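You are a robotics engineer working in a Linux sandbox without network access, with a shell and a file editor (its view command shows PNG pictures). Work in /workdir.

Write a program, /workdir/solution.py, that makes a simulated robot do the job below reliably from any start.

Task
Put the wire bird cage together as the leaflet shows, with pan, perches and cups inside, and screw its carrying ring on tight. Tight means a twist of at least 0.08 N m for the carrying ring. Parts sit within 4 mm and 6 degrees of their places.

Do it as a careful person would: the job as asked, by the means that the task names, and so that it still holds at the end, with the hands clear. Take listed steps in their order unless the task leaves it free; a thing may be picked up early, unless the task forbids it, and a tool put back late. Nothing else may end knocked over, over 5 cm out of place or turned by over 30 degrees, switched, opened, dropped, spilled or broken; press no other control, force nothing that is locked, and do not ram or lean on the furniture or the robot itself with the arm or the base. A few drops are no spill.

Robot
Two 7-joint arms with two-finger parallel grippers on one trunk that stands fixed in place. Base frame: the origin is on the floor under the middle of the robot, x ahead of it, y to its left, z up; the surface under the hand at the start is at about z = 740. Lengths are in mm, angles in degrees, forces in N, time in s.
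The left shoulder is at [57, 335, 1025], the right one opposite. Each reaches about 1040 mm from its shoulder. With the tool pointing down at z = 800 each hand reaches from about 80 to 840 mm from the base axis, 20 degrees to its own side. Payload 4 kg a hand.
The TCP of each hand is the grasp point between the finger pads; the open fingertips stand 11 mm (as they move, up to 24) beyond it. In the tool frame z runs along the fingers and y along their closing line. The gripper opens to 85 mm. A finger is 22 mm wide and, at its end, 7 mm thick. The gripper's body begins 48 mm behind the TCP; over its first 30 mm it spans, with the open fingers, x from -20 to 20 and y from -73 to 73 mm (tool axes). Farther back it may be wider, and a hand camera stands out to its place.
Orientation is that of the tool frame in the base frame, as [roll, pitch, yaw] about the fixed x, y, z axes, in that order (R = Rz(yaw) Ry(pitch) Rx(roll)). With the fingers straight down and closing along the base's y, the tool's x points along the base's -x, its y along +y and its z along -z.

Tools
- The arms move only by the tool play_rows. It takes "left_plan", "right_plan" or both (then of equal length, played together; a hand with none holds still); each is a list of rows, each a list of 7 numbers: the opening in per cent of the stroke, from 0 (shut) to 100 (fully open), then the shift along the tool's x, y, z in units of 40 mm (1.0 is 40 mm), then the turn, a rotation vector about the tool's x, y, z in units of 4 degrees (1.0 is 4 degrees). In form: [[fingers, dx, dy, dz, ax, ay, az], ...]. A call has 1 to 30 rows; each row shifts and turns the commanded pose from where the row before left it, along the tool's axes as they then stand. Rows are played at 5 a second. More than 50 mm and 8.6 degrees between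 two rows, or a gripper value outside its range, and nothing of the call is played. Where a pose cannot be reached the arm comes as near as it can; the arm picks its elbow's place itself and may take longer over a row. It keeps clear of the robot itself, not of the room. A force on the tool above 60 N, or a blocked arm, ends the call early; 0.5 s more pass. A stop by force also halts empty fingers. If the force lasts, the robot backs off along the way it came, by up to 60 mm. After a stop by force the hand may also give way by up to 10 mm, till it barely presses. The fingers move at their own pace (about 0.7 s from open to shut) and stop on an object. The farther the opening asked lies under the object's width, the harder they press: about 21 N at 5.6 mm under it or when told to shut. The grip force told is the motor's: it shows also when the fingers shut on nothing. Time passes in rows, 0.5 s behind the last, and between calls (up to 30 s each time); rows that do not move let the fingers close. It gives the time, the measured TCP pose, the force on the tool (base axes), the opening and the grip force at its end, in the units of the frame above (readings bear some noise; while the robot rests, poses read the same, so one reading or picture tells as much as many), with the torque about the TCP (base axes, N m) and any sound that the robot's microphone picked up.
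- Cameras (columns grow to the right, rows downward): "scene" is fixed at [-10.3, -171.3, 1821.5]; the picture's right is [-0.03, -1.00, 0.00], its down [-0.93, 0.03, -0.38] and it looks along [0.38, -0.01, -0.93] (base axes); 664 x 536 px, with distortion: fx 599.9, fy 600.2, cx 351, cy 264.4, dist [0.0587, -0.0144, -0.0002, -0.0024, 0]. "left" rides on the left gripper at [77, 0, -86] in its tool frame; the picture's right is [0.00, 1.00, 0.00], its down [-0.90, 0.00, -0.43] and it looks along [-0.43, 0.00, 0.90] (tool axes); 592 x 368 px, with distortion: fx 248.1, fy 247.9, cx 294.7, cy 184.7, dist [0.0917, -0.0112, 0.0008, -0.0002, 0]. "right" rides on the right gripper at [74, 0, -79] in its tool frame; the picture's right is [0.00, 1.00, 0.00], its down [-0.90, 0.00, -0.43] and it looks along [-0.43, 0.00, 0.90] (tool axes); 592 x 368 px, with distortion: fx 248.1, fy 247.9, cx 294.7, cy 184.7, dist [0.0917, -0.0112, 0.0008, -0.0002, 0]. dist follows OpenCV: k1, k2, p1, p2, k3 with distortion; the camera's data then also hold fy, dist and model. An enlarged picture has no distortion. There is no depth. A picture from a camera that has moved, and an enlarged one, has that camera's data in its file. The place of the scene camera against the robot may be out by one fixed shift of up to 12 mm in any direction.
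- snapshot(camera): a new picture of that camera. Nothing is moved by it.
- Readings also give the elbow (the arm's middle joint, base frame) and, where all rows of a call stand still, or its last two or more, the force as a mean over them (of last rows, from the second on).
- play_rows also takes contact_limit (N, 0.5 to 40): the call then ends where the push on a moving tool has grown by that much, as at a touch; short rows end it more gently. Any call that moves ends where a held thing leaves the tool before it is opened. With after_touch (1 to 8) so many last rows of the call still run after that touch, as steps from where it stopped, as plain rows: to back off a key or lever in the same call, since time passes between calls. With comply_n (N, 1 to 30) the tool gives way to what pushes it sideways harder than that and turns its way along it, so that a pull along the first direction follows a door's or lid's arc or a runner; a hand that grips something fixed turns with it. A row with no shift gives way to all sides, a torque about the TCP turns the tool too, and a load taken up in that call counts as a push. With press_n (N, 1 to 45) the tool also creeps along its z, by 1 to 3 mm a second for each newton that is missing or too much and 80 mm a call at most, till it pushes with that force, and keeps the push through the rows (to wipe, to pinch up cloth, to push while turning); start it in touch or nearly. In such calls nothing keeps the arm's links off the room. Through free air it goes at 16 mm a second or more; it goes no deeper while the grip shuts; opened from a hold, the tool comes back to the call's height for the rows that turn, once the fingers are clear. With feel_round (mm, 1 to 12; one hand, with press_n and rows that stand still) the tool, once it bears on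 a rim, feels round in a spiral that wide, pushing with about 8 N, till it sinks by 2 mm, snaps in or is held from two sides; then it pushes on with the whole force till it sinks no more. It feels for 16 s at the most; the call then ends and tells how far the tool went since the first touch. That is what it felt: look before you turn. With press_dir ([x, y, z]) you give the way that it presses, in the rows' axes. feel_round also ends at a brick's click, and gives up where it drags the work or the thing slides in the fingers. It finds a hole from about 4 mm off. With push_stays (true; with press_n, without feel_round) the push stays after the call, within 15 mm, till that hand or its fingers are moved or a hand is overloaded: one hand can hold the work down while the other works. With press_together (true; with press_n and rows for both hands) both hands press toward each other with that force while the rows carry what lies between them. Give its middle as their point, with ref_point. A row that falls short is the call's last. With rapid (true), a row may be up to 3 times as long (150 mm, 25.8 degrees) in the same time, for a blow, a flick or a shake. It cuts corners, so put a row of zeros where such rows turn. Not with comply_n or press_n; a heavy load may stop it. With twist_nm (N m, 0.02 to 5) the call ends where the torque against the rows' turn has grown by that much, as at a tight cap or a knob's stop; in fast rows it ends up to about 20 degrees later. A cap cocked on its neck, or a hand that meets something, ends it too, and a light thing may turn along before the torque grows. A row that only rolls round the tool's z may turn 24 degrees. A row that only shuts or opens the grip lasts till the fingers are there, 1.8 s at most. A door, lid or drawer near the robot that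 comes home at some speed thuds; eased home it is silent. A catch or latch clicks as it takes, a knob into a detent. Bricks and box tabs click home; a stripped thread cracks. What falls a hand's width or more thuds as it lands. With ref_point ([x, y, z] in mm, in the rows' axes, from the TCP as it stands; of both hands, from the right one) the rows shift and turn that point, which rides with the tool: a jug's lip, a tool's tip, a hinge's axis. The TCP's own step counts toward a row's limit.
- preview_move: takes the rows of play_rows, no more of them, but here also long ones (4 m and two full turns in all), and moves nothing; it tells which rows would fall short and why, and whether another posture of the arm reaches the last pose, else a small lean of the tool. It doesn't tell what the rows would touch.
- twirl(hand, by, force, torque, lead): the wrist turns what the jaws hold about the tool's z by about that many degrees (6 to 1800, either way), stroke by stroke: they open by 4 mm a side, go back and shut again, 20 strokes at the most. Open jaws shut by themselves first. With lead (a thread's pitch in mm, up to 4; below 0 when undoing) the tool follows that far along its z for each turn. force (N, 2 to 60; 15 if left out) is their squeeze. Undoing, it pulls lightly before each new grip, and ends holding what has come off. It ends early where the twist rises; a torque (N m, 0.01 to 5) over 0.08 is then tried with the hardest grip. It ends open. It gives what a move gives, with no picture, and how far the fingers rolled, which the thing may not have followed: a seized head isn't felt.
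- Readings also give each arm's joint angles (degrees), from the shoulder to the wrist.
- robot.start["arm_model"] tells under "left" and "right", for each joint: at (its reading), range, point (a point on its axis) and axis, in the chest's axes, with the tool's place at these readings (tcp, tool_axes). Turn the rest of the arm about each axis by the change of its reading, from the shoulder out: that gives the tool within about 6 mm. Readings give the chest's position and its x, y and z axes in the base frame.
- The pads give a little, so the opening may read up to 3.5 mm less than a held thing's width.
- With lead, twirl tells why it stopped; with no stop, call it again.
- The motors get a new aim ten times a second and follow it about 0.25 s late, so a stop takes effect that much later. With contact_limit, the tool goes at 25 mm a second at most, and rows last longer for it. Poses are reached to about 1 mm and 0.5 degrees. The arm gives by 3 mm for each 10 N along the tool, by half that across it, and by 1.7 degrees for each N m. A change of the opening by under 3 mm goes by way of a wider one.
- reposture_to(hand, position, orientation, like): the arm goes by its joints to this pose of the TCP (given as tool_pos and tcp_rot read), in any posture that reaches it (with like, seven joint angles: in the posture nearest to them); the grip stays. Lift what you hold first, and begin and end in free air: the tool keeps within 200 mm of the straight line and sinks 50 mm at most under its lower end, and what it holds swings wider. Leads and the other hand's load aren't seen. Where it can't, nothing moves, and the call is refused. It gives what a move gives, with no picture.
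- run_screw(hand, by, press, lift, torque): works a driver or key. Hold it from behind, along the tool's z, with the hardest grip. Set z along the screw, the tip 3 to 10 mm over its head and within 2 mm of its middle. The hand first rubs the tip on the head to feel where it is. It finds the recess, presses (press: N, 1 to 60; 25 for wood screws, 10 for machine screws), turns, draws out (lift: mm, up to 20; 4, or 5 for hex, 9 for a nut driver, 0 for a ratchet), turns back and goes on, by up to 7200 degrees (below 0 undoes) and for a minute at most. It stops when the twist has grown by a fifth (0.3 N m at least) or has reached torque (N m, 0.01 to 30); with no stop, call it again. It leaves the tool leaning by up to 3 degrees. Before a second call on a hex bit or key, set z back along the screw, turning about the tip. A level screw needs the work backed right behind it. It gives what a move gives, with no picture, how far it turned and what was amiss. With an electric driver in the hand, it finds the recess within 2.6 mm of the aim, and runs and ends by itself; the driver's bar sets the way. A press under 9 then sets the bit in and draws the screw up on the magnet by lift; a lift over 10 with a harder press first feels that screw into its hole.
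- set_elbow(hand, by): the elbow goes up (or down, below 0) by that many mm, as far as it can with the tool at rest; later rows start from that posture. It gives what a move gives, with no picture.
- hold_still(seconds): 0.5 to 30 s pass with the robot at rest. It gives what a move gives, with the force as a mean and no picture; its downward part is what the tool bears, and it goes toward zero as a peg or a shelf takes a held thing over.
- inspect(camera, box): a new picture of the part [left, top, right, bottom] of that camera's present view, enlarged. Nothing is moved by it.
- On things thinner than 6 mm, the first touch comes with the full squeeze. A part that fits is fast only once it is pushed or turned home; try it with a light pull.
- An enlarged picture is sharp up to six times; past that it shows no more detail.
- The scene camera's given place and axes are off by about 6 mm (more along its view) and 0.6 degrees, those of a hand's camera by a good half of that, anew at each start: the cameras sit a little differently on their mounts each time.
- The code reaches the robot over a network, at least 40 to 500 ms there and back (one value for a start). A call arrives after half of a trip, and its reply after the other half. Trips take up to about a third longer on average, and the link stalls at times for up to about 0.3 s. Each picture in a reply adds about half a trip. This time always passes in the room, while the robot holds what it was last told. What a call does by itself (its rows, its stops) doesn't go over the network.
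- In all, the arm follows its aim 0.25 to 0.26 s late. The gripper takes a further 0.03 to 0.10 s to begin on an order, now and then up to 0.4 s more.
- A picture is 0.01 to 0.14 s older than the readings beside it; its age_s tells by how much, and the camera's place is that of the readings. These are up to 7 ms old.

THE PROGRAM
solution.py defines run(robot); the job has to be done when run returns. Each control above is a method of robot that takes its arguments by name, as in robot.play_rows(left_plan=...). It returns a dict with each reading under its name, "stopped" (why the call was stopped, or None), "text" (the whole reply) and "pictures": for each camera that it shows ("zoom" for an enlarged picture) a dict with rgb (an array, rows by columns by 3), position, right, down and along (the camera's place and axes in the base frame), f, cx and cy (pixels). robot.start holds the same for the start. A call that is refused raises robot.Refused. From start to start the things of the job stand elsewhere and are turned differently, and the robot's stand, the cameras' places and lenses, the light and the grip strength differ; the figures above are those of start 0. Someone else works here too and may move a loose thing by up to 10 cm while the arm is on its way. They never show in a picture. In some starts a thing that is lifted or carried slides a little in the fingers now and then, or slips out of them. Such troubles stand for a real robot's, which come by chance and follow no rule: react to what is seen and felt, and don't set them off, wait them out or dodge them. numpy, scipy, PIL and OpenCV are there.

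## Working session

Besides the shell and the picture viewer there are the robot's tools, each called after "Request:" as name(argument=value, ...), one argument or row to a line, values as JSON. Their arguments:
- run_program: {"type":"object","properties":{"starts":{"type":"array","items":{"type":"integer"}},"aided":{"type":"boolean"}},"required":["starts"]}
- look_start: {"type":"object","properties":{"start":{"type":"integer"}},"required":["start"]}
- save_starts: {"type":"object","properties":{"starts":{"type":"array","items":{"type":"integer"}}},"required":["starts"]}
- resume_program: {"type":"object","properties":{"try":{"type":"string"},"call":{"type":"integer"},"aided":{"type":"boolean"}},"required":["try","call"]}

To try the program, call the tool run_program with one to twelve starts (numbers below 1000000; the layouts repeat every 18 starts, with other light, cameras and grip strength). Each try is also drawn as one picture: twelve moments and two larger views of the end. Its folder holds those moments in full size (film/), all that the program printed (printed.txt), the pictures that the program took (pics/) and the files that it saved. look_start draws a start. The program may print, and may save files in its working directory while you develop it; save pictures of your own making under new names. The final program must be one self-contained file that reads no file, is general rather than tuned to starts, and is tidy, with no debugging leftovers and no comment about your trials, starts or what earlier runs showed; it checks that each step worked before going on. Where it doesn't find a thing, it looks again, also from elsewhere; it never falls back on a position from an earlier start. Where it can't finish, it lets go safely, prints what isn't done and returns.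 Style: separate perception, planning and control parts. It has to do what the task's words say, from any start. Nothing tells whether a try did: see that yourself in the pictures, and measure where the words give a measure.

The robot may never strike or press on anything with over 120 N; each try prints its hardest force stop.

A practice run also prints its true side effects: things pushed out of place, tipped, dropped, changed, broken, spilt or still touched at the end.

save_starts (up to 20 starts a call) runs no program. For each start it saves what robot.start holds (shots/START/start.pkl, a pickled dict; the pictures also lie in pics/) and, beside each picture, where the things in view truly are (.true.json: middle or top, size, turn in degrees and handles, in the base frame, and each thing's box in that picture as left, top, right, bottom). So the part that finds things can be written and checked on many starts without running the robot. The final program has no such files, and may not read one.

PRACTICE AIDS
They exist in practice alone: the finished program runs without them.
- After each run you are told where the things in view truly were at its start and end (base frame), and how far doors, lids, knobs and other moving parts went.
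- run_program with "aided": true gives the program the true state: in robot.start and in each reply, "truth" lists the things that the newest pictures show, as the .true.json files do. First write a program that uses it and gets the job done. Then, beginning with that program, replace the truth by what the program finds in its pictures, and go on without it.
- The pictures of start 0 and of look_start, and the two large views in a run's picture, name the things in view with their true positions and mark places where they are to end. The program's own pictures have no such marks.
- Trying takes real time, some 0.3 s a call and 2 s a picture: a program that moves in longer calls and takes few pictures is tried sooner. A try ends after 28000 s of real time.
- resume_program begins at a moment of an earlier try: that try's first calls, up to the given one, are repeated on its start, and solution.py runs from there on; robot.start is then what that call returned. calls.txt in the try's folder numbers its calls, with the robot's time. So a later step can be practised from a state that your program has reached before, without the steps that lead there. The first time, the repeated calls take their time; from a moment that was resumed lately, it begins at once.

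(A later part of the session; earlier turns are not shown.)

Request:
run_program(
  starts=[92,91,97,98,82,83,84,85,86,87,88,89],
)

```text
start 92: the program ran to its end; ended at 743 s after 409 calls; force stops 0; side effects: none; picture: runs/033_start92/film.png
truly, at the start (base frame, mm): cage base middle [449.0, -84.0, 818.0], turned -91.0 degrees; tin pan middle [342.0, -364.0, 758.0], turned -85.0 degrees; cage roof middle [575.0, -454.0, 789.0], turned 76.0 degrees; long cage wall middle [577.0, 297.0, 819.0], turned -88.0 degrees; long cage wall middle [507.0, 294.0, 819.0], turned -88.0 degrees; ringed cage wall middle [290.0, 5.0, 761.0], turned 85.0 degrees; cage door wall middle [334.0, 288.0, 819.0], turned -88.0 degrees; wooden perch middle [368.0, 182.0, 764.0], turned -88.0 degrees; blue feed cup middle [292.0, -159.0, 756.0], turned 20.0 degrees; wooden perch middle [369.0, 139.0, 764.0], turned -88.0 degrees; blue feed cup middle [391.0, -616.0, 756.0], turned 124.0 degrees; carrying ring middle [306.0, -546.0, 774.0], turned 23.0 degrees; parts board middle [445.0, 257.0, 755.0], turned -88.0 degrees; leaflet middle [764.0, -27.0, 873.0], turned -90.0 degrees
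truly, at the end (base frame, mm): cage base middle [450.0, -83.0, 818.0], turned -91.0 degrees; tin pan middle [448.0, -83.0, 763.0], turned -91.0 degrees; cage roof middle [450.0, -83.0, 930.0], turned 88.0 degrees; long cage wall middle [384.0, -82.0, 824.0], turned -91.0 degrees; long cage wall middle [516.0, -84.0, 824.0], turned 89.0 degrees; ringed cage wall middle [448.0, -163.0, 824.0], turned -1.0 degrees; cage door wall middle [452.0, 17.0, 824.0], turned 179.0 degrees; wooden perch middle [449.0, -43.0, 846.0], turned -91.0 degrees; blue feed cup middle [418.0, -160.0, 855.0], turned 89.0 degrees; wooden perch middle [450.0, -123.0, 846.0], turned -91.0 degrees; blue feed cup middle [479.0, -160.0, 855.0], turned 179.0 degrees; carrying ring middle [450.0, -83.0, 989.0], turned 119.0 degrees; parts board middle [443.0, -390.0, 744.0], turned -85.0 degrees

start 91: the program ran to its end; ended at 779 s after 431 calls; force stops 0; side effects: none; picture: runs/033_start91/film.png
truly, at the start (base frame, mm): cage base middle [532.0, -153.0, 818.0], turned -174.0 degrees; tin pan middle [377.0, -385.0, 758.0], turned -90.0 degrees; cage roof middle [550.0, -395.0, 791.0], turned -90.0 degrees; long cage wall middle [604.0, 208.0, 819.0], turned -95.0 degrees; long cage wall middle [534.0, 215.0, 819.0], turned -95.0 degrees; ringed cage wall middle [456.0, 222.0, 817.0], turned -95.0 degrees; cage door wall middle [361.0, 231.0, 819.0], turned -95.0 degrees; wooden perch middle [381.0, 121.0, 764.0], turned -95.0 degrees; blue feed cup middle [342.0, -618.0, 756.0], turned -104.0 degrees; wooden perch middle [377.0, 79.0, 764.0], turned -95.0 degrees; blue feed cup middle [365.0, -529.0, 765.0], turned -165.0 degrees; carrying ring middle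 [651.0, -609.0, 765.0], turned 167.0 degrees; parts board middle [467.0, 186.0, 755.0], turned -95.0 degrees; leaflet middle [795.0, -148.0, 873.0], turned -89.0 degrees
truly, at the end (base frame, mm): cage base middle [533.0, -152.0, 818.0], turned -174.0 degrees; tin pan middle [533.0, -152.0, 763.0], turned 6.0 degrees; cage roof middle [533.0, -152.0, 930.0], turned 6.0 degrees; long cage wall middle [541.0, -218.0, 824.0], turned 6.0 degrees; long cage wall middle [526.0, -87.0, 824.0], turned -174.0 degrees; ringed cage wall middle [612.0, -143.0, 824.0], turned 96.0 degrees; cage door wall middle [434.0, -163.0, 824.0], turned -84.0 degrees; wooden perch middle [573.0, -149.0, 846.0], turned -174.0 degrees; blue feed cup middle [613.0, -173.0, 855.0], turned -40.0 degrees; wooden perch middle [494.0, -157.0, 846.0], turned -174.0 degrees; blue feed cup middle [606.0, -113.0, 855.0], turned -111.0 degrees; carrying ring middle [533.0, -152.0, 989.0], turned -69.0 degrees; parts board middle [475.0, -420.0, 744.0], turned -90.0 degrees
Setback: the pan has slipped out of the fingers.
Setback: the left hand was stopped: stopped in row 2 (right hand): the held thing left the tool; the commanded pose is now the measured one.
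Setback: the right hand cannot make room.

start 97: the program ran to its end; ended at 730 s after 411 calls; force stops 0; side effects: none; picture: runs/033_start97/film.png
truly, at the start (base frame, mm): cage base middle [380.0, -169.0, 818.0], turned -163.0 degrees; tin pan middle [351.0, -429.0, 758.0], turned -90.0 degrees; cage roof middle [524.0, -440.0, 791.0], turned -90.0 degrees; long cage wall middle [576.0, 152.0, 819.0], turned -95.0 degrees; long cage wall middle [506.0, 158.0, 819.0], turned -95.0 degrees; ringed cage wall middle [428.0, 165.0, 817.0], turned -95.0 degrees; cage door wall middle [333.0, 173.0, 819.0], turned -95.0 degrees; wooden perch middle [354.0, 64.0, 764.0], turned -95.0 degrees; blue feed cup middle [380.0, -574.0, 765.0], turned -91.0 degrees; wooden perch middle [350.0, 21.0, 764.0], turned -95.0 degrees; blue feed cup middle [442.0, -687.0, 756.0], turned 127.0 degrees; carrying ring middle [435.0, -647.0, 756.0], turned 28.0 degrees; parts board middle [440.0, 129.0, 755.0], turned -95.0 degrees; leaflet middle [769.0, -205.0, 873.0], turned -89.0 degrees; parts board middle [449.0, -464.0, 744.0], turned -90.0 degrees
truly, at the end (base frame, mm): cage base middle [382.0, -170.0, 818.0], turned -163.0 degrees; tin pan middle [383.0, -169.0, 763.0], turned 17.0 degrees; cage roof middle [382.0, -169.0, 930.0], turned 17.0 degrees; long cage wall middle [363.0, -106.0, 824.0], turned -163.0 degrees; long cage wall middle [401.0, -233.0, 824.0], turned 17.0 degrees; ringed cage wall middle [305.0, -193.0, 824.0], turned -73.0 degrees; cage door wall middle [478.0, -141.0, 824.0], turned 107.0 degrees; wooden perch middle [420.0, -157.0, 846.0], turned -163.0 degrees; blue feed cup middle [318.0, -221.0, 855.0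], turned -31.0 degrees; wooden perch middle [344.0, -181.0, 846.0], turned -163.0 degrees; blue feed cup middle [299.0, -163.0, 855.0], turned -154.0 degrees; carrying ring middle [382.0, -169.0, 989.0], turned -59.0 degrees; parts board middle [449.0, -464.0, 744.0], turned -90.0 degrees

start 98: the program ran to its end; ended at 849 s after 487 calls; force stops 0; side effects: none; picture: runs/033_start98/film.png
truly, at the start (base frame, mm): cage base middle [463.0, -165.0, 818.0], turned 169.0 degrees; tin pan middle [346.0, -440.0, 758.0], turned -93.0 degrees; cage roof middle [518.0, -460.0, 791.0], turned -93.0 degrees; long cage wall middle [551.0, 177.0, 819.0], turned -82.0 degrees; long cage wall middle [481.0, 168.0, 819.0], turned -82.0 degrees; ringed cage wall middle [404.0, 158.0, 817.0], turned -82.0 degrees; cage door wall middle [309.0, 145.0, 819.0], turned -82.0 degrees; wooden perch middle [353.0, 43.0, 764.0], turned -82.0 degrees; blue feed cup middle [245.0, -566.0, 756.0], turned -23.0 degrees; wooden perch middle [358.0, 0.0, 764.0], turned -82.0 degrees; blue feed cup middle [387.0, -648.0, 756.0], turned 55.0 degrees; carrying ring middle [436.0, -706.0, 765.0], turned 39.0 degrees; parts board middle [423.0, 125.0, 755.0], turned -82.0 degrees; leaflet middle [770.0, -184.0, 873.0], turned -95.0 degrees; parts board middle [442.0, -481.0, 744.0], turned -93.0 degrees
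truly, at the end (base frame, mm): cage base middle [464.0, -164.0, 818.0], turned 169.0 degrees; tin pan middle [463.0, -165.0, 763.0], turned -11.0 degrees; cage roof middle [465.0, -163.0, 930.0], turned -11.0 degrees; long cage wall middle [452.0, -229.0, 824.0], turned -11.0 degrees; long cage wall middle [476.0, -99.0, 824.0], turned 169.0 degrees; ringed cage wall middle [386.0, -149.0, 824.0], turned -101.0 degrees; cage door wall middle [562.0, -183.0, 824.0], turned 79.0 degrees; wooden perch middle [503.0, -171.0, 846.0], turned 169.0 degrees; blue feed cup middle [395.0, -120.0, 855.0], turned -56.0 degrees; wooden perch middle [425.0, -155.0, 846.0], turned 169.0 degrees; blue feed cup middle [383.0, -178.0, 855.0], turned -52.0 degrees; carrying ring middle [465.0, -163.0, 989.0], turned 109.0 degrees; parts board middle [442.0, -481.0, 744.0], turned -93.0 degrees
Setback: the perch lies where no hand can take it to its place.
Setback: the perch lies where no hand can take it to its place.
Setback: the perch lies where no hand can take it to its place.
Setback: the perch lies where no hand can take it to its place.

start 82: the program ran to its end; ended at 724 s after 394 calls; force stops 0; side effects: none; picture: runs/033_start82/film.png
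truly, at the start (base frame, mm): cage base middle [383.0, -172.0, 818.0], turned 101.0 degrees; tin pan middle [327.0, -435.0, 758.0], turned -90.0 degrees; cage roof middle [500.0, -445.0, 791.0], turned -90.0 degrees; long cage wall middle [562.0, 186.0, 819.0], turned -86.0 degrees; long cage wall middle [492.0, 181.0, 819.0], turned -86.0 degrees; ringed cage wall middle [415.0, 176.0, 817.0], turned -86.0 degrees; cage door wall middle [319.0, 169.0, 819.0], turned -86.0 degrees; wooden perch middle [357.0, 64.0, 764.0], turned -86.0 degrees; blue feed cup middle [535.0, -667.0, 756.0], turned 1.0 degrees; wooden perch middle [360.0, 21.0, 764.0], turned -86.0 degrees; blue feed cup middle [296.0, -601.0, 765.0], turned 61.0 degrees; parts board middle [431.0, 142.0, 755.0], turned -86.0 degrees; leaflet middle [762.0, -196.0, 873.0], turned -100.0 degrees; parts board middle [425.0, -470.0, 744.0], turned -90.0 degrees
truly, at the end (base frame, mm): cage base middle [382.0, -172.0, 818.0], turned 101.0 degrees; tin pan middle [382.0, -172.0, 763.0], turned -79.0 degrees; cage roof middle [382.0, -173.0, 930.0], turned -79.0 degrees; long cage wall middle [318.0, -186.0, 824.0], turned -79.0 degrees; long cage wall middle [447.0, -159.0, 824.0], turned 101.0 degrees; ringed cage wall middle [366.0, -94.0, 824.0], turned -169.0 degrees; cage door wall middle [402.0, -270.0, 824.0], turned 11.0 degrees; wooden perch middle [390.0, -212.0, 846.0], turned -78.0 degrees; blue feed cup middle [397.0, -90.0, 855.0], turned 80.0 degrees; wooden perch middle [374.0, -133.0, 846.0], turned -78.0 degrees; blue feed cup middle [337.0, -103.0, 855.0], turned 151.0 degrees; carrying ring middle [382.0, -173.0, 989.0], turned 116.0 degrees; parts board middle [425.0, -470.0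, 744.0], turned -90.0 degrees

start 83: the program ran to its end; ended at 831 s after 434 calls; force stops 0; side effects: none; picture: runs/033_start83/film.png
truly, at the start (base frame, mm): cage base middle [481.0, -165.0, 818.0], turned 32.0 degrees; tin pan middle [439.0, -465.0, 758.0], turned -84.0 degrees; cage roof middle [612.0, -457.0, 791.0], turned -84.0 degrees; long cage wall middle [660.0, 167.0, 819.0], turned -90.0 degrees; long cage wall middle [590.0, 166.0, 819.0], turned -90.0 degrees; ringed cage wall middle [512.0, 166.0, 817.0], turned -90.0 degrees; cage door wall middle [416.0, 165.0, 819.0], turned -90.0 degrees; wooden perch middle [447.0, 58.0, 764.0], turned -90.0 degrees; blue feed cup middle [659.0, -605.0, 765.0], turned -141.0 degrees; wooden perch middle [447.0, 15.0, 764.0], turned -90.0 degrees; blue feed cup middle [446.0, -642.0, 765.0], turned -160.0 degrees; carrying ring middle [384.0, -700.0, 748.0], turned -171.0 degrees; parts board middle [527.0, 131.0, 755.0], turned -90.0 degrees
truly, at the end (base frame, mm): cage base middle [481.0, -165.0, 818.0], turned 32.0 degrees; tin pan middle [482.0, -163.0, 763.0], turned 32.0 degrees; cage roof middle [481.0, -165.0, 930.0], turned 31.0 degrees; long cage wall middle [516.0, -221.0, 824.0], turned 32.0 degrees; long cage wall middle [446.0, -109.0, 824.0], turned -148.0 degrees; ringed cage wall middle [413.0, -207.0, 824.0], turned -58.0 degrees; cage door wall middle [566.0, -112.0, 824.0], turned 122.0 degrees; wooden perch middle [448.0, -186.0, 846.0], turned -148.0 degrees; blue feed cup middle [401.0, -180.0, 855.0], turned -41.0 degrees; wooden perch middle [515.0, -144.0, 846.0], turned -148.0 degrees; blue feed cup middle [432.0, -231.0, 855.0],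 turned -110.0 degrees; carrying ring middle [481.0, -165.0, 989.0], turned -75.0 degrees; parts board middle [540.0, -489.0, 744.0], turned -84.0 degrees

start 84: the program ran to its end; ended at 714 s after 392 calls; force stops 0; side effects: none; picture: runs/033_start84/film.png
truly, at the start (base frame, mm): cage base middle [404.0, -102.0, 818.0], turned -170.0 degrees; tin pan middle [392.0, -346.0, 758.0], turned -94.0 degrees; cage roof middle [564.0, -368.0, 791.0], turned -94.0 degrees; long cage wall middle [604.0, 206.0, 819.0], turned -93.0 degrees; long cage wall middle [534.0, 210.0, 819.0], turned -93.0 degrees; ringed cage wall middle [456.0, 215.0, 817.0], turned -93.0 degrees; cage door wall middle [361.0, 220.0, 819.0], turned -93.0 degrees; wooden perch middle [385.0, 112.0, 764.0], turned -93.0 degrees; blue feed cup middle [372.0, -513.0, 765.0], turned -8.0 degrees; wooden perch middle [382.0, 69.0, 764.0], turned -93.0 degrees; blue feed cup middle [603.0, -657.0, 756.0], turned -29.0 degrees; carrying ring middle [503.0, -654.0, 765.0], turned -136.0 degrees; parts board middle [469.0, 179.0, 755.0], turned -93.0 degrees; parts board middle [488.0, -387.0, 744.0], turned -94.0 degrees
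truly, at the end (base frame, mm): cage base middle [404.0, -102.0, 818.0], turned -170.0 degrees; tin pan middle [404.0, -104.0, 763.0], turned 9.0 degrees; cage roof middle [404.0, -102.0, 930.0], turned 9.0 degrees; long cage wall middle [415.0, -167.0, 824.0], turned 10.0 degrees; long cage wall middle [393.0, -37.0, 824.0], turned -170.0 degrees; ringed cage wall middle [325.0, -115.0, 824.0], turned -80.0 degrees; cage door wall middle [502.0, -85.0, 824.0], turned 100.0 degrees; wooden perch middle [443.0, -95.0, 846.0], turned -170.0 degrees; blue feed cup middle [332.0, -145.0, 855.0], turned 51.0 degrees; wooden perch middle [365.0, -109.0, 846.0], turned -170.0 degrees; blue feed cup middle [323.0, -86.0, 855.0], turned 53.0 degrees; carrying ring middle [404.0, -102.0, 989.0], turned -50.0 degrees; parts board middle [488.0, -387.0, 744.0], turned -94.0 degrees

start 85: the program ran to its end; ended at 778 s after 412 calls; force stops 0; side effects: none; picture: runs/033_start85/film.png
truly, at the start (base frame, mm): cage base middle [376.0, -190.0, 818.0], turned -179.0 degrees; tin pan middle [294.0, -395.0, 758.0], turned 86.0 degrees; cage roof middle [488.0, -447.0, 791.0], turned -94.0 degrees; long cage wall middle [577.0, 149.0, 819.0], turned -92.0 degrees; long cage wall middle [507.0, 151.0, 819.0], turned -92.0 degrees; ringed cage wall middle [429.0, 153.0, 817.0], turned -92.0 degrees; cage door wall middle [334.0, 156.0, 819.0], turned -92.0 degrees; wooden perch middle [361.0, 48.0, 764.0], turned -92.0 degrees; blue feed cup middle [416.0, -637.0, 757.0], turned 153.0 degrees; wooden perch middle [360.0, 5.0, 764.0], turned -92.0 degrees; blue feed cup middle [655.0, -675.0, 756.0], turned -173.0 degrees; parts board middle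 [443.0, 118.0, 755.0], turned -92.0 degrees; leaflet middle [759.0, -192.0, 873.0], turned -91.0 degrees; parts board middle [411.0, -467.0, 744.0], turned -94.0 degrees
truly, at the end (base frame, mm): cage base middle [377.0, -190.0, 818.0], turned -179.0 degrees; tin pan middle [378.0, -192.0, 763.0], turned -179.0 degrees; cage roof middle [378.0, -189.0, 930.0], turned 1.0 degrees; long cage wall middle [377.0, -123.0, 824.0], turned -179.0 degrees; long cage wall middle [378.0, -255.0, 824.0], turned 1.0 degrees; ringed cage wall middle [297.0, -190.0, 824.0], turned -89.0 degrees; cage door wall middle [477.0, -188.0, 824.0], turned 91.0 degrees; wooden perch middle [417.0, -189.0, 846.0], turned -179.0 degrees; blue feed cup middle [301.0, -220.0, 855.0], turned 178.0 degrees; wooden perch middle [338.0, -190.0, 846.0], turned -179.0 degrees; blue feed cup middle [300.0, -160.0, 855.0], turned -109.0 degrees; carrying ring middle [378.0, -189.0, 989.0], turned -73.0 degrees; parts board middle [411.0, -467.0, 744.0], turned -94.0 degrees

start 86: the program ran to its end; ended at 706 s after 387 calls; force stops 0; side effects: none; picture: runs/033_start86/film.png
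truly, at the start (base frame, mm): cage base middle [369.0, -164.0, 818.0], turned -23.0 degrees; tin pan middle [322.0, -435.0, 758.0], turned -87.0 degrees; cage roof middle [495.0, -436.0, 791.0], turned -87.0 degrees; long cage wall middle [568.0, 154.0, 819.0], turned -91.0 degrees; long cage wall middle [498.0, 155.0, 819.0], turned -91.0 degrees; ringed cage wall middle [420.0, 156.0, 817.0], turned -91.0 degrees; cage door wall middle [324.0, 158.0, 819.0], turned -91.0 degrees; wooden perch middle [352.0, 51.0, 764.0], turned -91.0 degrees; blue feed cup middle [314.0, -700.0, 756.0], turned -143.0 degrees; wooden perch middle [351.0, 8.0, 764.0], turned -91.0 degrees; carrying ring middle [559.0, -637.0, 765.0], turned -159.0 degrees; parts board middle [434.0, 121.0, 755.0], turned -91.0 degrees; leaflet middle [757.0, -166.0, 873.0], turned -87.0 degrees; parts board middle [422.0, -465.0, 744.0], turned -87.0 degrees
truly, at the end (base frame, mm): cage base middle [372.0, -163.0, 818.0], turned -24.0 degrees; tin pan middle [371.0, -162.0, 763.0], turned -23.0 degrees; cage roof middle [373.0, -162.0, 930.0], turned -24.0 degrees; long cage wall middle [398.0, -102.0, 824.0], turned 156.0 degrees; long cage wall middle [346.0, -223.0, 824.0], turned -24.0 degrees; ringed cage wall middle [298.0, -130.0, 824.0], turned -114.0 degrees; cage door wall middle [464.0, -202.0, 824.0], turned 67.0 degrees; wooden perch middle [409.0, -178.0, 846.0], turned 156.0 degrees; blue feed cup middle [314.0, -104.0, 855.0], turned -47.0 degrees; wooden perch middle [336.0, -147.0, 846.0], turned -24.0 degrees; blue feed cup middle [289.0, -158.0, 855.0], turned 88.0 degrees; carrying ring middle [373.0, -162.0, 989.0], turned -69.0 degrees; parts board middle [422.0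, -465.0, 744.0], turned -87.0 degrees

start 87: the program ran to its end; ended at 738 s after 390 calls; force stops 0; side effects: none; picture: runs/033_start87/film.png
truly, at the start (base frame, mm): cage base middle [443.0, -68.0, 818.0], turned -84.0 degrees; tin pan middle [298.0, -383.0, 758.0], turned -80.0 degrees; cage roof middle [570.0, -447.0, 791.0], turned 153.0 degrees; long cage wall middle [558.0, 272.0, 819.0], turned -91.0 degrees; long cage wall middle [488.0, 272.0, 819.0], turned -91.0 degrees; ringed cage wall middle [410.0, 273.0, 817.0], turned -91.0 degrees; cage door wall middle [314.0, 274.0, 819.0], turned -91.0 degrees; wooden perch middle [343.0, 167.0, 764.0], turned -91.0 degrees; blue feed cup middle [326.0, -619.0, 756.0], turned 81.0 degrees; wooden perch middle [342.0, 124.0, 764.0], turned -91.0 degrees; blue feed cup middle [292.0, -111.0, 756.0], turned 82.0 degrees; carrying ring middle [505.0, -612.0, 765.0], turned -123.0 degrees; parts board middle [424.0, 238.0, 755.0], turned -91.0 degrees; leaflet middle [729.0, -41.0, 873.0], turned -96.0 degrees; parts board middle [425.0, -370.0, 744.0], turned -90.0 degrees
truly, at the end (base frame, mm): cage base middle [444.0, -68.0, 818.0], turned -84.0 degrees; tin pan middle [443.0, -69.0, 763.0], turned -84.0 degrees; cage roof middle [445.0, -67.0, 930.0], turned -84.0 degrees; long cage wall middle [379.0, -76.0, 824.0], turned -84.0 degrees; long cage wall middle [510.0, -61.0, 824.0], turned 96.0 degrees; ringed cage wall middle [453.0, -148.0, 824.0], turned 6.0 degrees; cage door wall middle [433.0, 32.0, 824.0], turned -174.0 degrees; wooden perch middle [440.0, -28.0, 846.0], turned -83.0 degrees; blue feed cup middle [482.0, -141.0, 855.0], turned 149.0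 degrees; wooden perch middle [448.0, -108.0, 846.0], turned -83.0 degrees; blue feed cup middle [422.0, -148.0, 855.0], turned 129.0 degrees; carrying ring middle [445.0, -67.0, 989.0], turned 126.0 degrees; parts board middle [425.0, -370.0, 744.0], turned -90.0 degrees

start 88: the program ran to its end; ended at 765 s after 413 calls; force stops 0; side effects: none; picture: runs/033_start88/film.png
truly, at the start (base frame, mm): cage base middle [461.0, -170.0, 818.0], turned -90.0 degrees; tin pan middle [328.0, -378.0, 758.0], turned -177.0 degrees; cage roof middle [519.0, -426.0, 791.0], turned -89.0 degrees; long cage wall middle [565.0, 156.0, 819.0], turned -95.0 degrees; long cage wall middle [495.0, 162.0, 819.0], turned -95.0 degrees; ringed cage wall middle [418.0, 169.0, 817.0], turned -95.0 degrees; cage door wall middle [322.0, 177.0, 819.0], turned -95.0 degrees; wooden perch middle [343.0, 68.0, 764.0], turned -95.0 degrees; blue feed cup middle [264.0, -584.0, 757.0], turned -107.0 degrees; wooden perch middle [340.0, 25.0, 764.0], turned -95.0 degrees; blue feed cup middle [316.0, -656.0, 756.0], turned 84.0 degrees; carrying ring middle [494.0, -698.0, 765.0], turned -4.0 degrees; leaflet middle [745.0, -138.0, 873.0], turned -88.0 degrees; parts board middle [445.0, -453.0, 744.0], turned -89.0 degrees; parts board middle [429.0, 133.0, 755.0], turned -95.0 degrees
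truly, at the end (base frame, mm): cage base middle [461.0, -170.0, 818.0], turned -90.0 degrees; tin pan middle [462.0, -167.0, 763.0], turned -91.0 degrees; cage roof middle [460.0, -170.0, 930.0], turned -90.0 degrees; long cage wall middle [394.0, -171.0, 824.0], turned -90.0 degrees; long cage wall middle [527.0, -170.0, 824.0], turned 90.0 degrees; ringed cage wall middle [461.0, -250.0, 824.0], turned 0.0 degrees; cage door wall middle [460.0, -70.0, 824.0], turned -180.0 degrees; wooden perch middle [462.0, -210.0, 846.0], turned -90.0 degrees; blue feed cup middle [491.0, -247.0, 855.0], turned 146.0 degrees; wooden perch middle [460.0, -130.0, 846.0], turned -90.0 degrees; blue feed cup middle [431.0, -247.0, 855.0], turned 153.0 degrees; carrying ring middle [460.0, -170.0, 989.0], turned 106.0 degrees; parts board middle [445.0, -453.0, 744.0], turned -89.0 degrees

start 89: the program ran to its end; ended at 469 s after 244 calls; force stops 0; side effects: none; picture: runs/033_start89/film.png
truly, at the start (base frame, mm): cage base middle [568.0, -165.0, 818.0], turned -88.0 degrees; tin pan middle [427.0, -435.0, 758.0], turned -90.0 degrees; cage roof middle [600.0, -445.0, 791.0], turned -90.0 degrees; long cage wall middle [650.0, 162.0, 819.0], turned -88.0 degrees; long cage wall middle [580.0, 160.0, 819.0], turned -88.0 degrees; ringed cage wall middle [502.0, 158.0, 817.0], turned -88.0 degrees; cage door wall middle [406.0, 155.0, 819.0], turned -88.0 degrees; wooden perch middle [440.0, 49.0, 764.0], turned -88.0 degrees; blue feed cup middle [623.0, -664.0, 756.0], turned -63.0 degrees; wooden perch middle [441.0, 6.0, 764.0], turned -88.0 degrees; blue feed cup middle [404.0, -249.0, 756.0], turned 29.0 degrees; carrying ring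 middle [432.0, -649.0, 765.0], turned -37.0 degrees; parts board middle [518.0, 123.0, 755.0], turned -88.0 degrees; parts board middle [525.0, -470.0, 744.0], turned -90.0 degrees
truly, at the end (base frame, mm): cage base middle [631.0, -143.0, 818.0], turned -97.0 degrees; tin pan middle [648.0, -153.0, 763.0], turned -87.0 degrees; cage roof middle [600.0, -445.0, 791.0], turned -90.0 degrees; long cage wall middle [650.0, 162.0, 819.0], turned -88.0 degrees; long cage wall middle [580.0, 160.0, 818.0], turned -88.0 degrees; ringed cage wall middle [502.0, 158.0, 817.0], turned -88.0 degrees; cage door wall middle [406.0, 155.0, 819.0], turned -88.0 degrees; wooden perch middle [440.0, 49.0, 764.0], turned -88.0 degrees; blue feed cup middle [623.0, -664.0, 756.0], turned -63.0 degrees; wooden perch middle [441.0, 6.0, 764.0], turned -88.0 degrees; blue feed cup middle [404.0, -249.0, 756.0], turned 29.0 degrees; carrying ring middle [432.0, -649.0, 765.0], turned -37.0 degrees; parts board middle [525.0, -470.0, 744.0], turned -90.0 degrees
Setback: the base is not where it was.
Setback: the left hand ended 20 mm and 1 degrees short: None.
Setback: the left hand ended 19 mm and 0 degrees short: None.
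Setback: the base is not where it was.
Setback: the base is not where it was.
Setback: the base is not where it was.
Setback: the base is not where it was.
Setback: the base is not where it was.
Setback: the base is not where it was.
Setback: the base is not where it was.
Giving up because the base is not where it was. Not fitted: door wall, ringed wall, long wall, long wall, perch, perch, roof, cup, cup, carrying ring.
```

View /workdir/runs/033_start89/film.png

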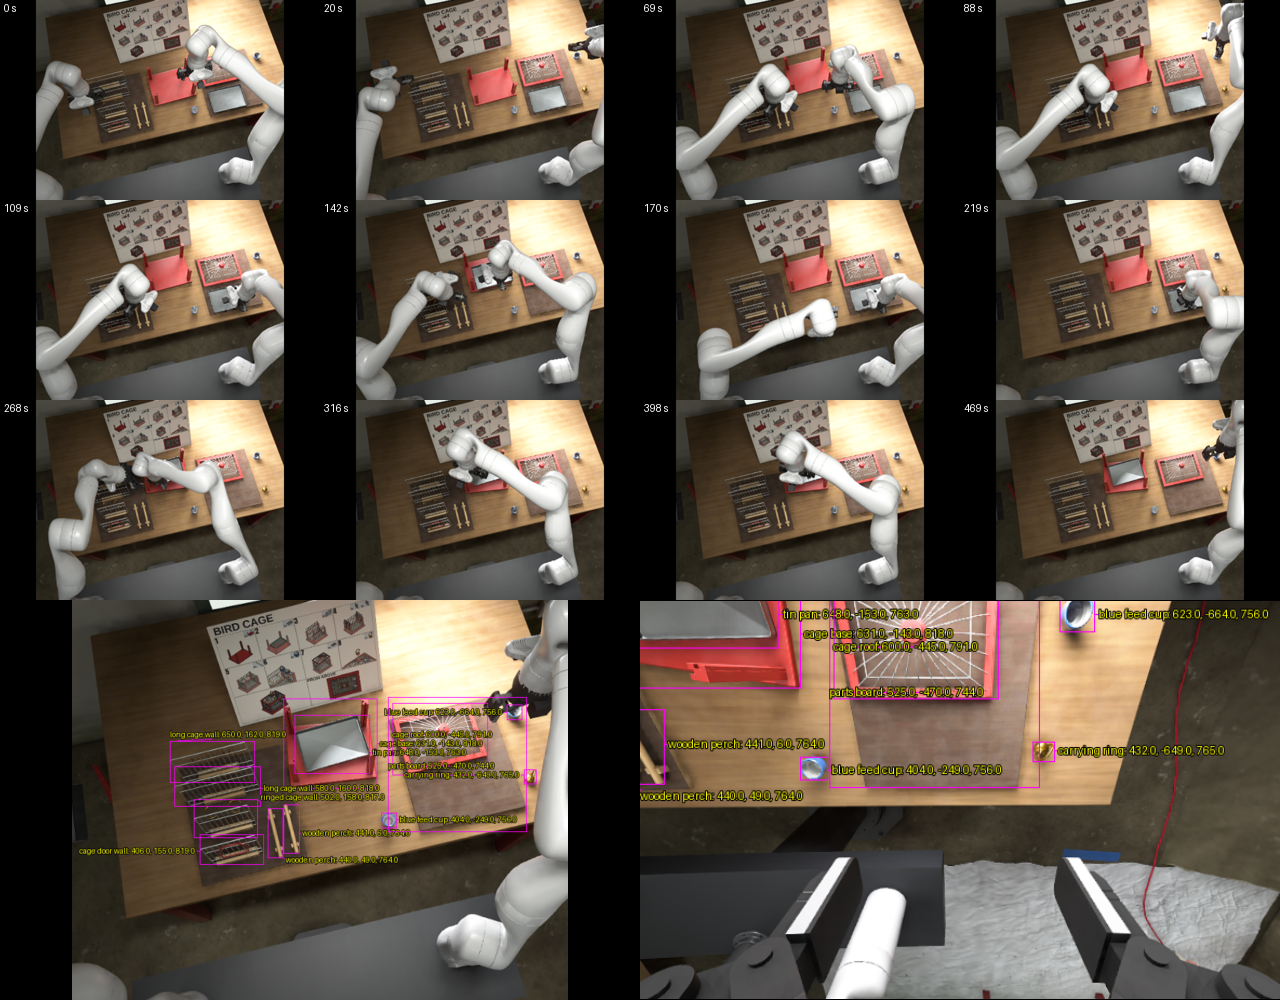

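```bash
cd /workdir; grep -n '^!!\|^>>\|^## ' runs/033_start89/log.txt | cut -c1-200 | sed -n '20,90p'
```

```text
119:## thing perch [439.28  48.92 767.1 ] yaw -88.19 lean 90.06
120:## thing perch [440.99   6.16 767.19] yaw -87.85 lean 90.58
121:## thing roof [ 600.08 -445.37  751.47] yaw 89.99 lean 0.23
122:## thing pan [ 427.88 -435.18  751.69] yaw 89.89 lean 1.96
123:## thing cup [ 403.56 -248.81  741.62] yaw -22.80 lean 0.06
124:## thing cup [ 622.63 -664.23  741.26] yaw 3.79 lean 0.25
125:## thing carrying ring [ 432.63 -649.25  741.8 ] yaw 143.34 lean 0.29
126:>> choose  cpu 49
127:## plan pan right grip 1 cost 0.74 from [ 427.88 -435.18  751.69] yaw 89.89 lean 1.96 to [ 0.  0. 14.] yaw 0.00 lean 0.00
128:>> pick cpu 49
137:>> set_in cpu 49
146:!! Setback: the base is not where it was.
147:>> recover cpu 53
149:>> find base cpu 53
158:>> search base    cpu 58
159:>> examine base  cpu 60
166:!! Setback: the left hand ended 20 mm and 1 degrees short: None.
167:>> recover cpu 62
169:>> find base cpu 62
173:!! Setback: the left hand ended 19 mm and 0 degrees short: None.
174:>> recover cpu 63
175:>> put_down  cpu 63
185:>> find base cpu 63
195:>> search base    cpu 65
196:>> examine base  cpu 66
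209:>> choose  cpu 70
210:## plan pan right grip 0 cost 0.82 from [ 429.6  -435.41  751.69] yaw 89.62 lean 1.78 to [ 0.  0. 14.] yaw 0.00 lean 0.00
211:>> pick cpu 71
221:>> set_in cpu 71
254:>> lower cpu 81
256:## felt at [ 1.3  -1.41 12.76 -0.31 -1.32  0.67]
259:## landed [ 3.22 -3.53  0.4  -2.13 -2.02 -0.12] [ 1.  -0.5  3.3]
263:>> check cpu 81
267:!! Setback: the base is not where it was.
268:>> recover cpu 82
271:>> find base cpu 82
284:>> search base    cpu 84
285:>> examine base  cpu 85
298:>> check cpu 90
302:!! Setback: the base is not where it was.
303:>> recover cpu 90
304:>> find base cpu 90
313:>> examine base  cpu 91
326:>> check cpu 96
330:!! Setback: the base is not where it was.
331:>> recover cpu 96
332:>> find base cpu 96
341:>> examine base  cpu 97
354:>> check cpu 102
358:!! Setback: the base is not where it was.
359:>> recover cpu 102
360:>> find base cpu 102
369:>> examine base  cpu 103
383:>> check cpu 108
387:!! Setback: the base is not where it was.
388:>> recover cpu 108
389:>> find base cpu 108
398:>> examine base  cpu 109
411:>> check cpu 114
415:!! Setback: the base is not where it was.
416:>> recover cpu 114
417:>> find base cpu 114
426:>> examine base  cpu 116
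438:>> check cpu 120
442:!! Setback: the base is not where it was.
443:!! Giving up because the base is not where it was. Not fitted: door wall, ringed wall, long wall, long wall, perch, perch, roof, cup, cup, carrying ring.
444:>> stand_down cpu 120
```

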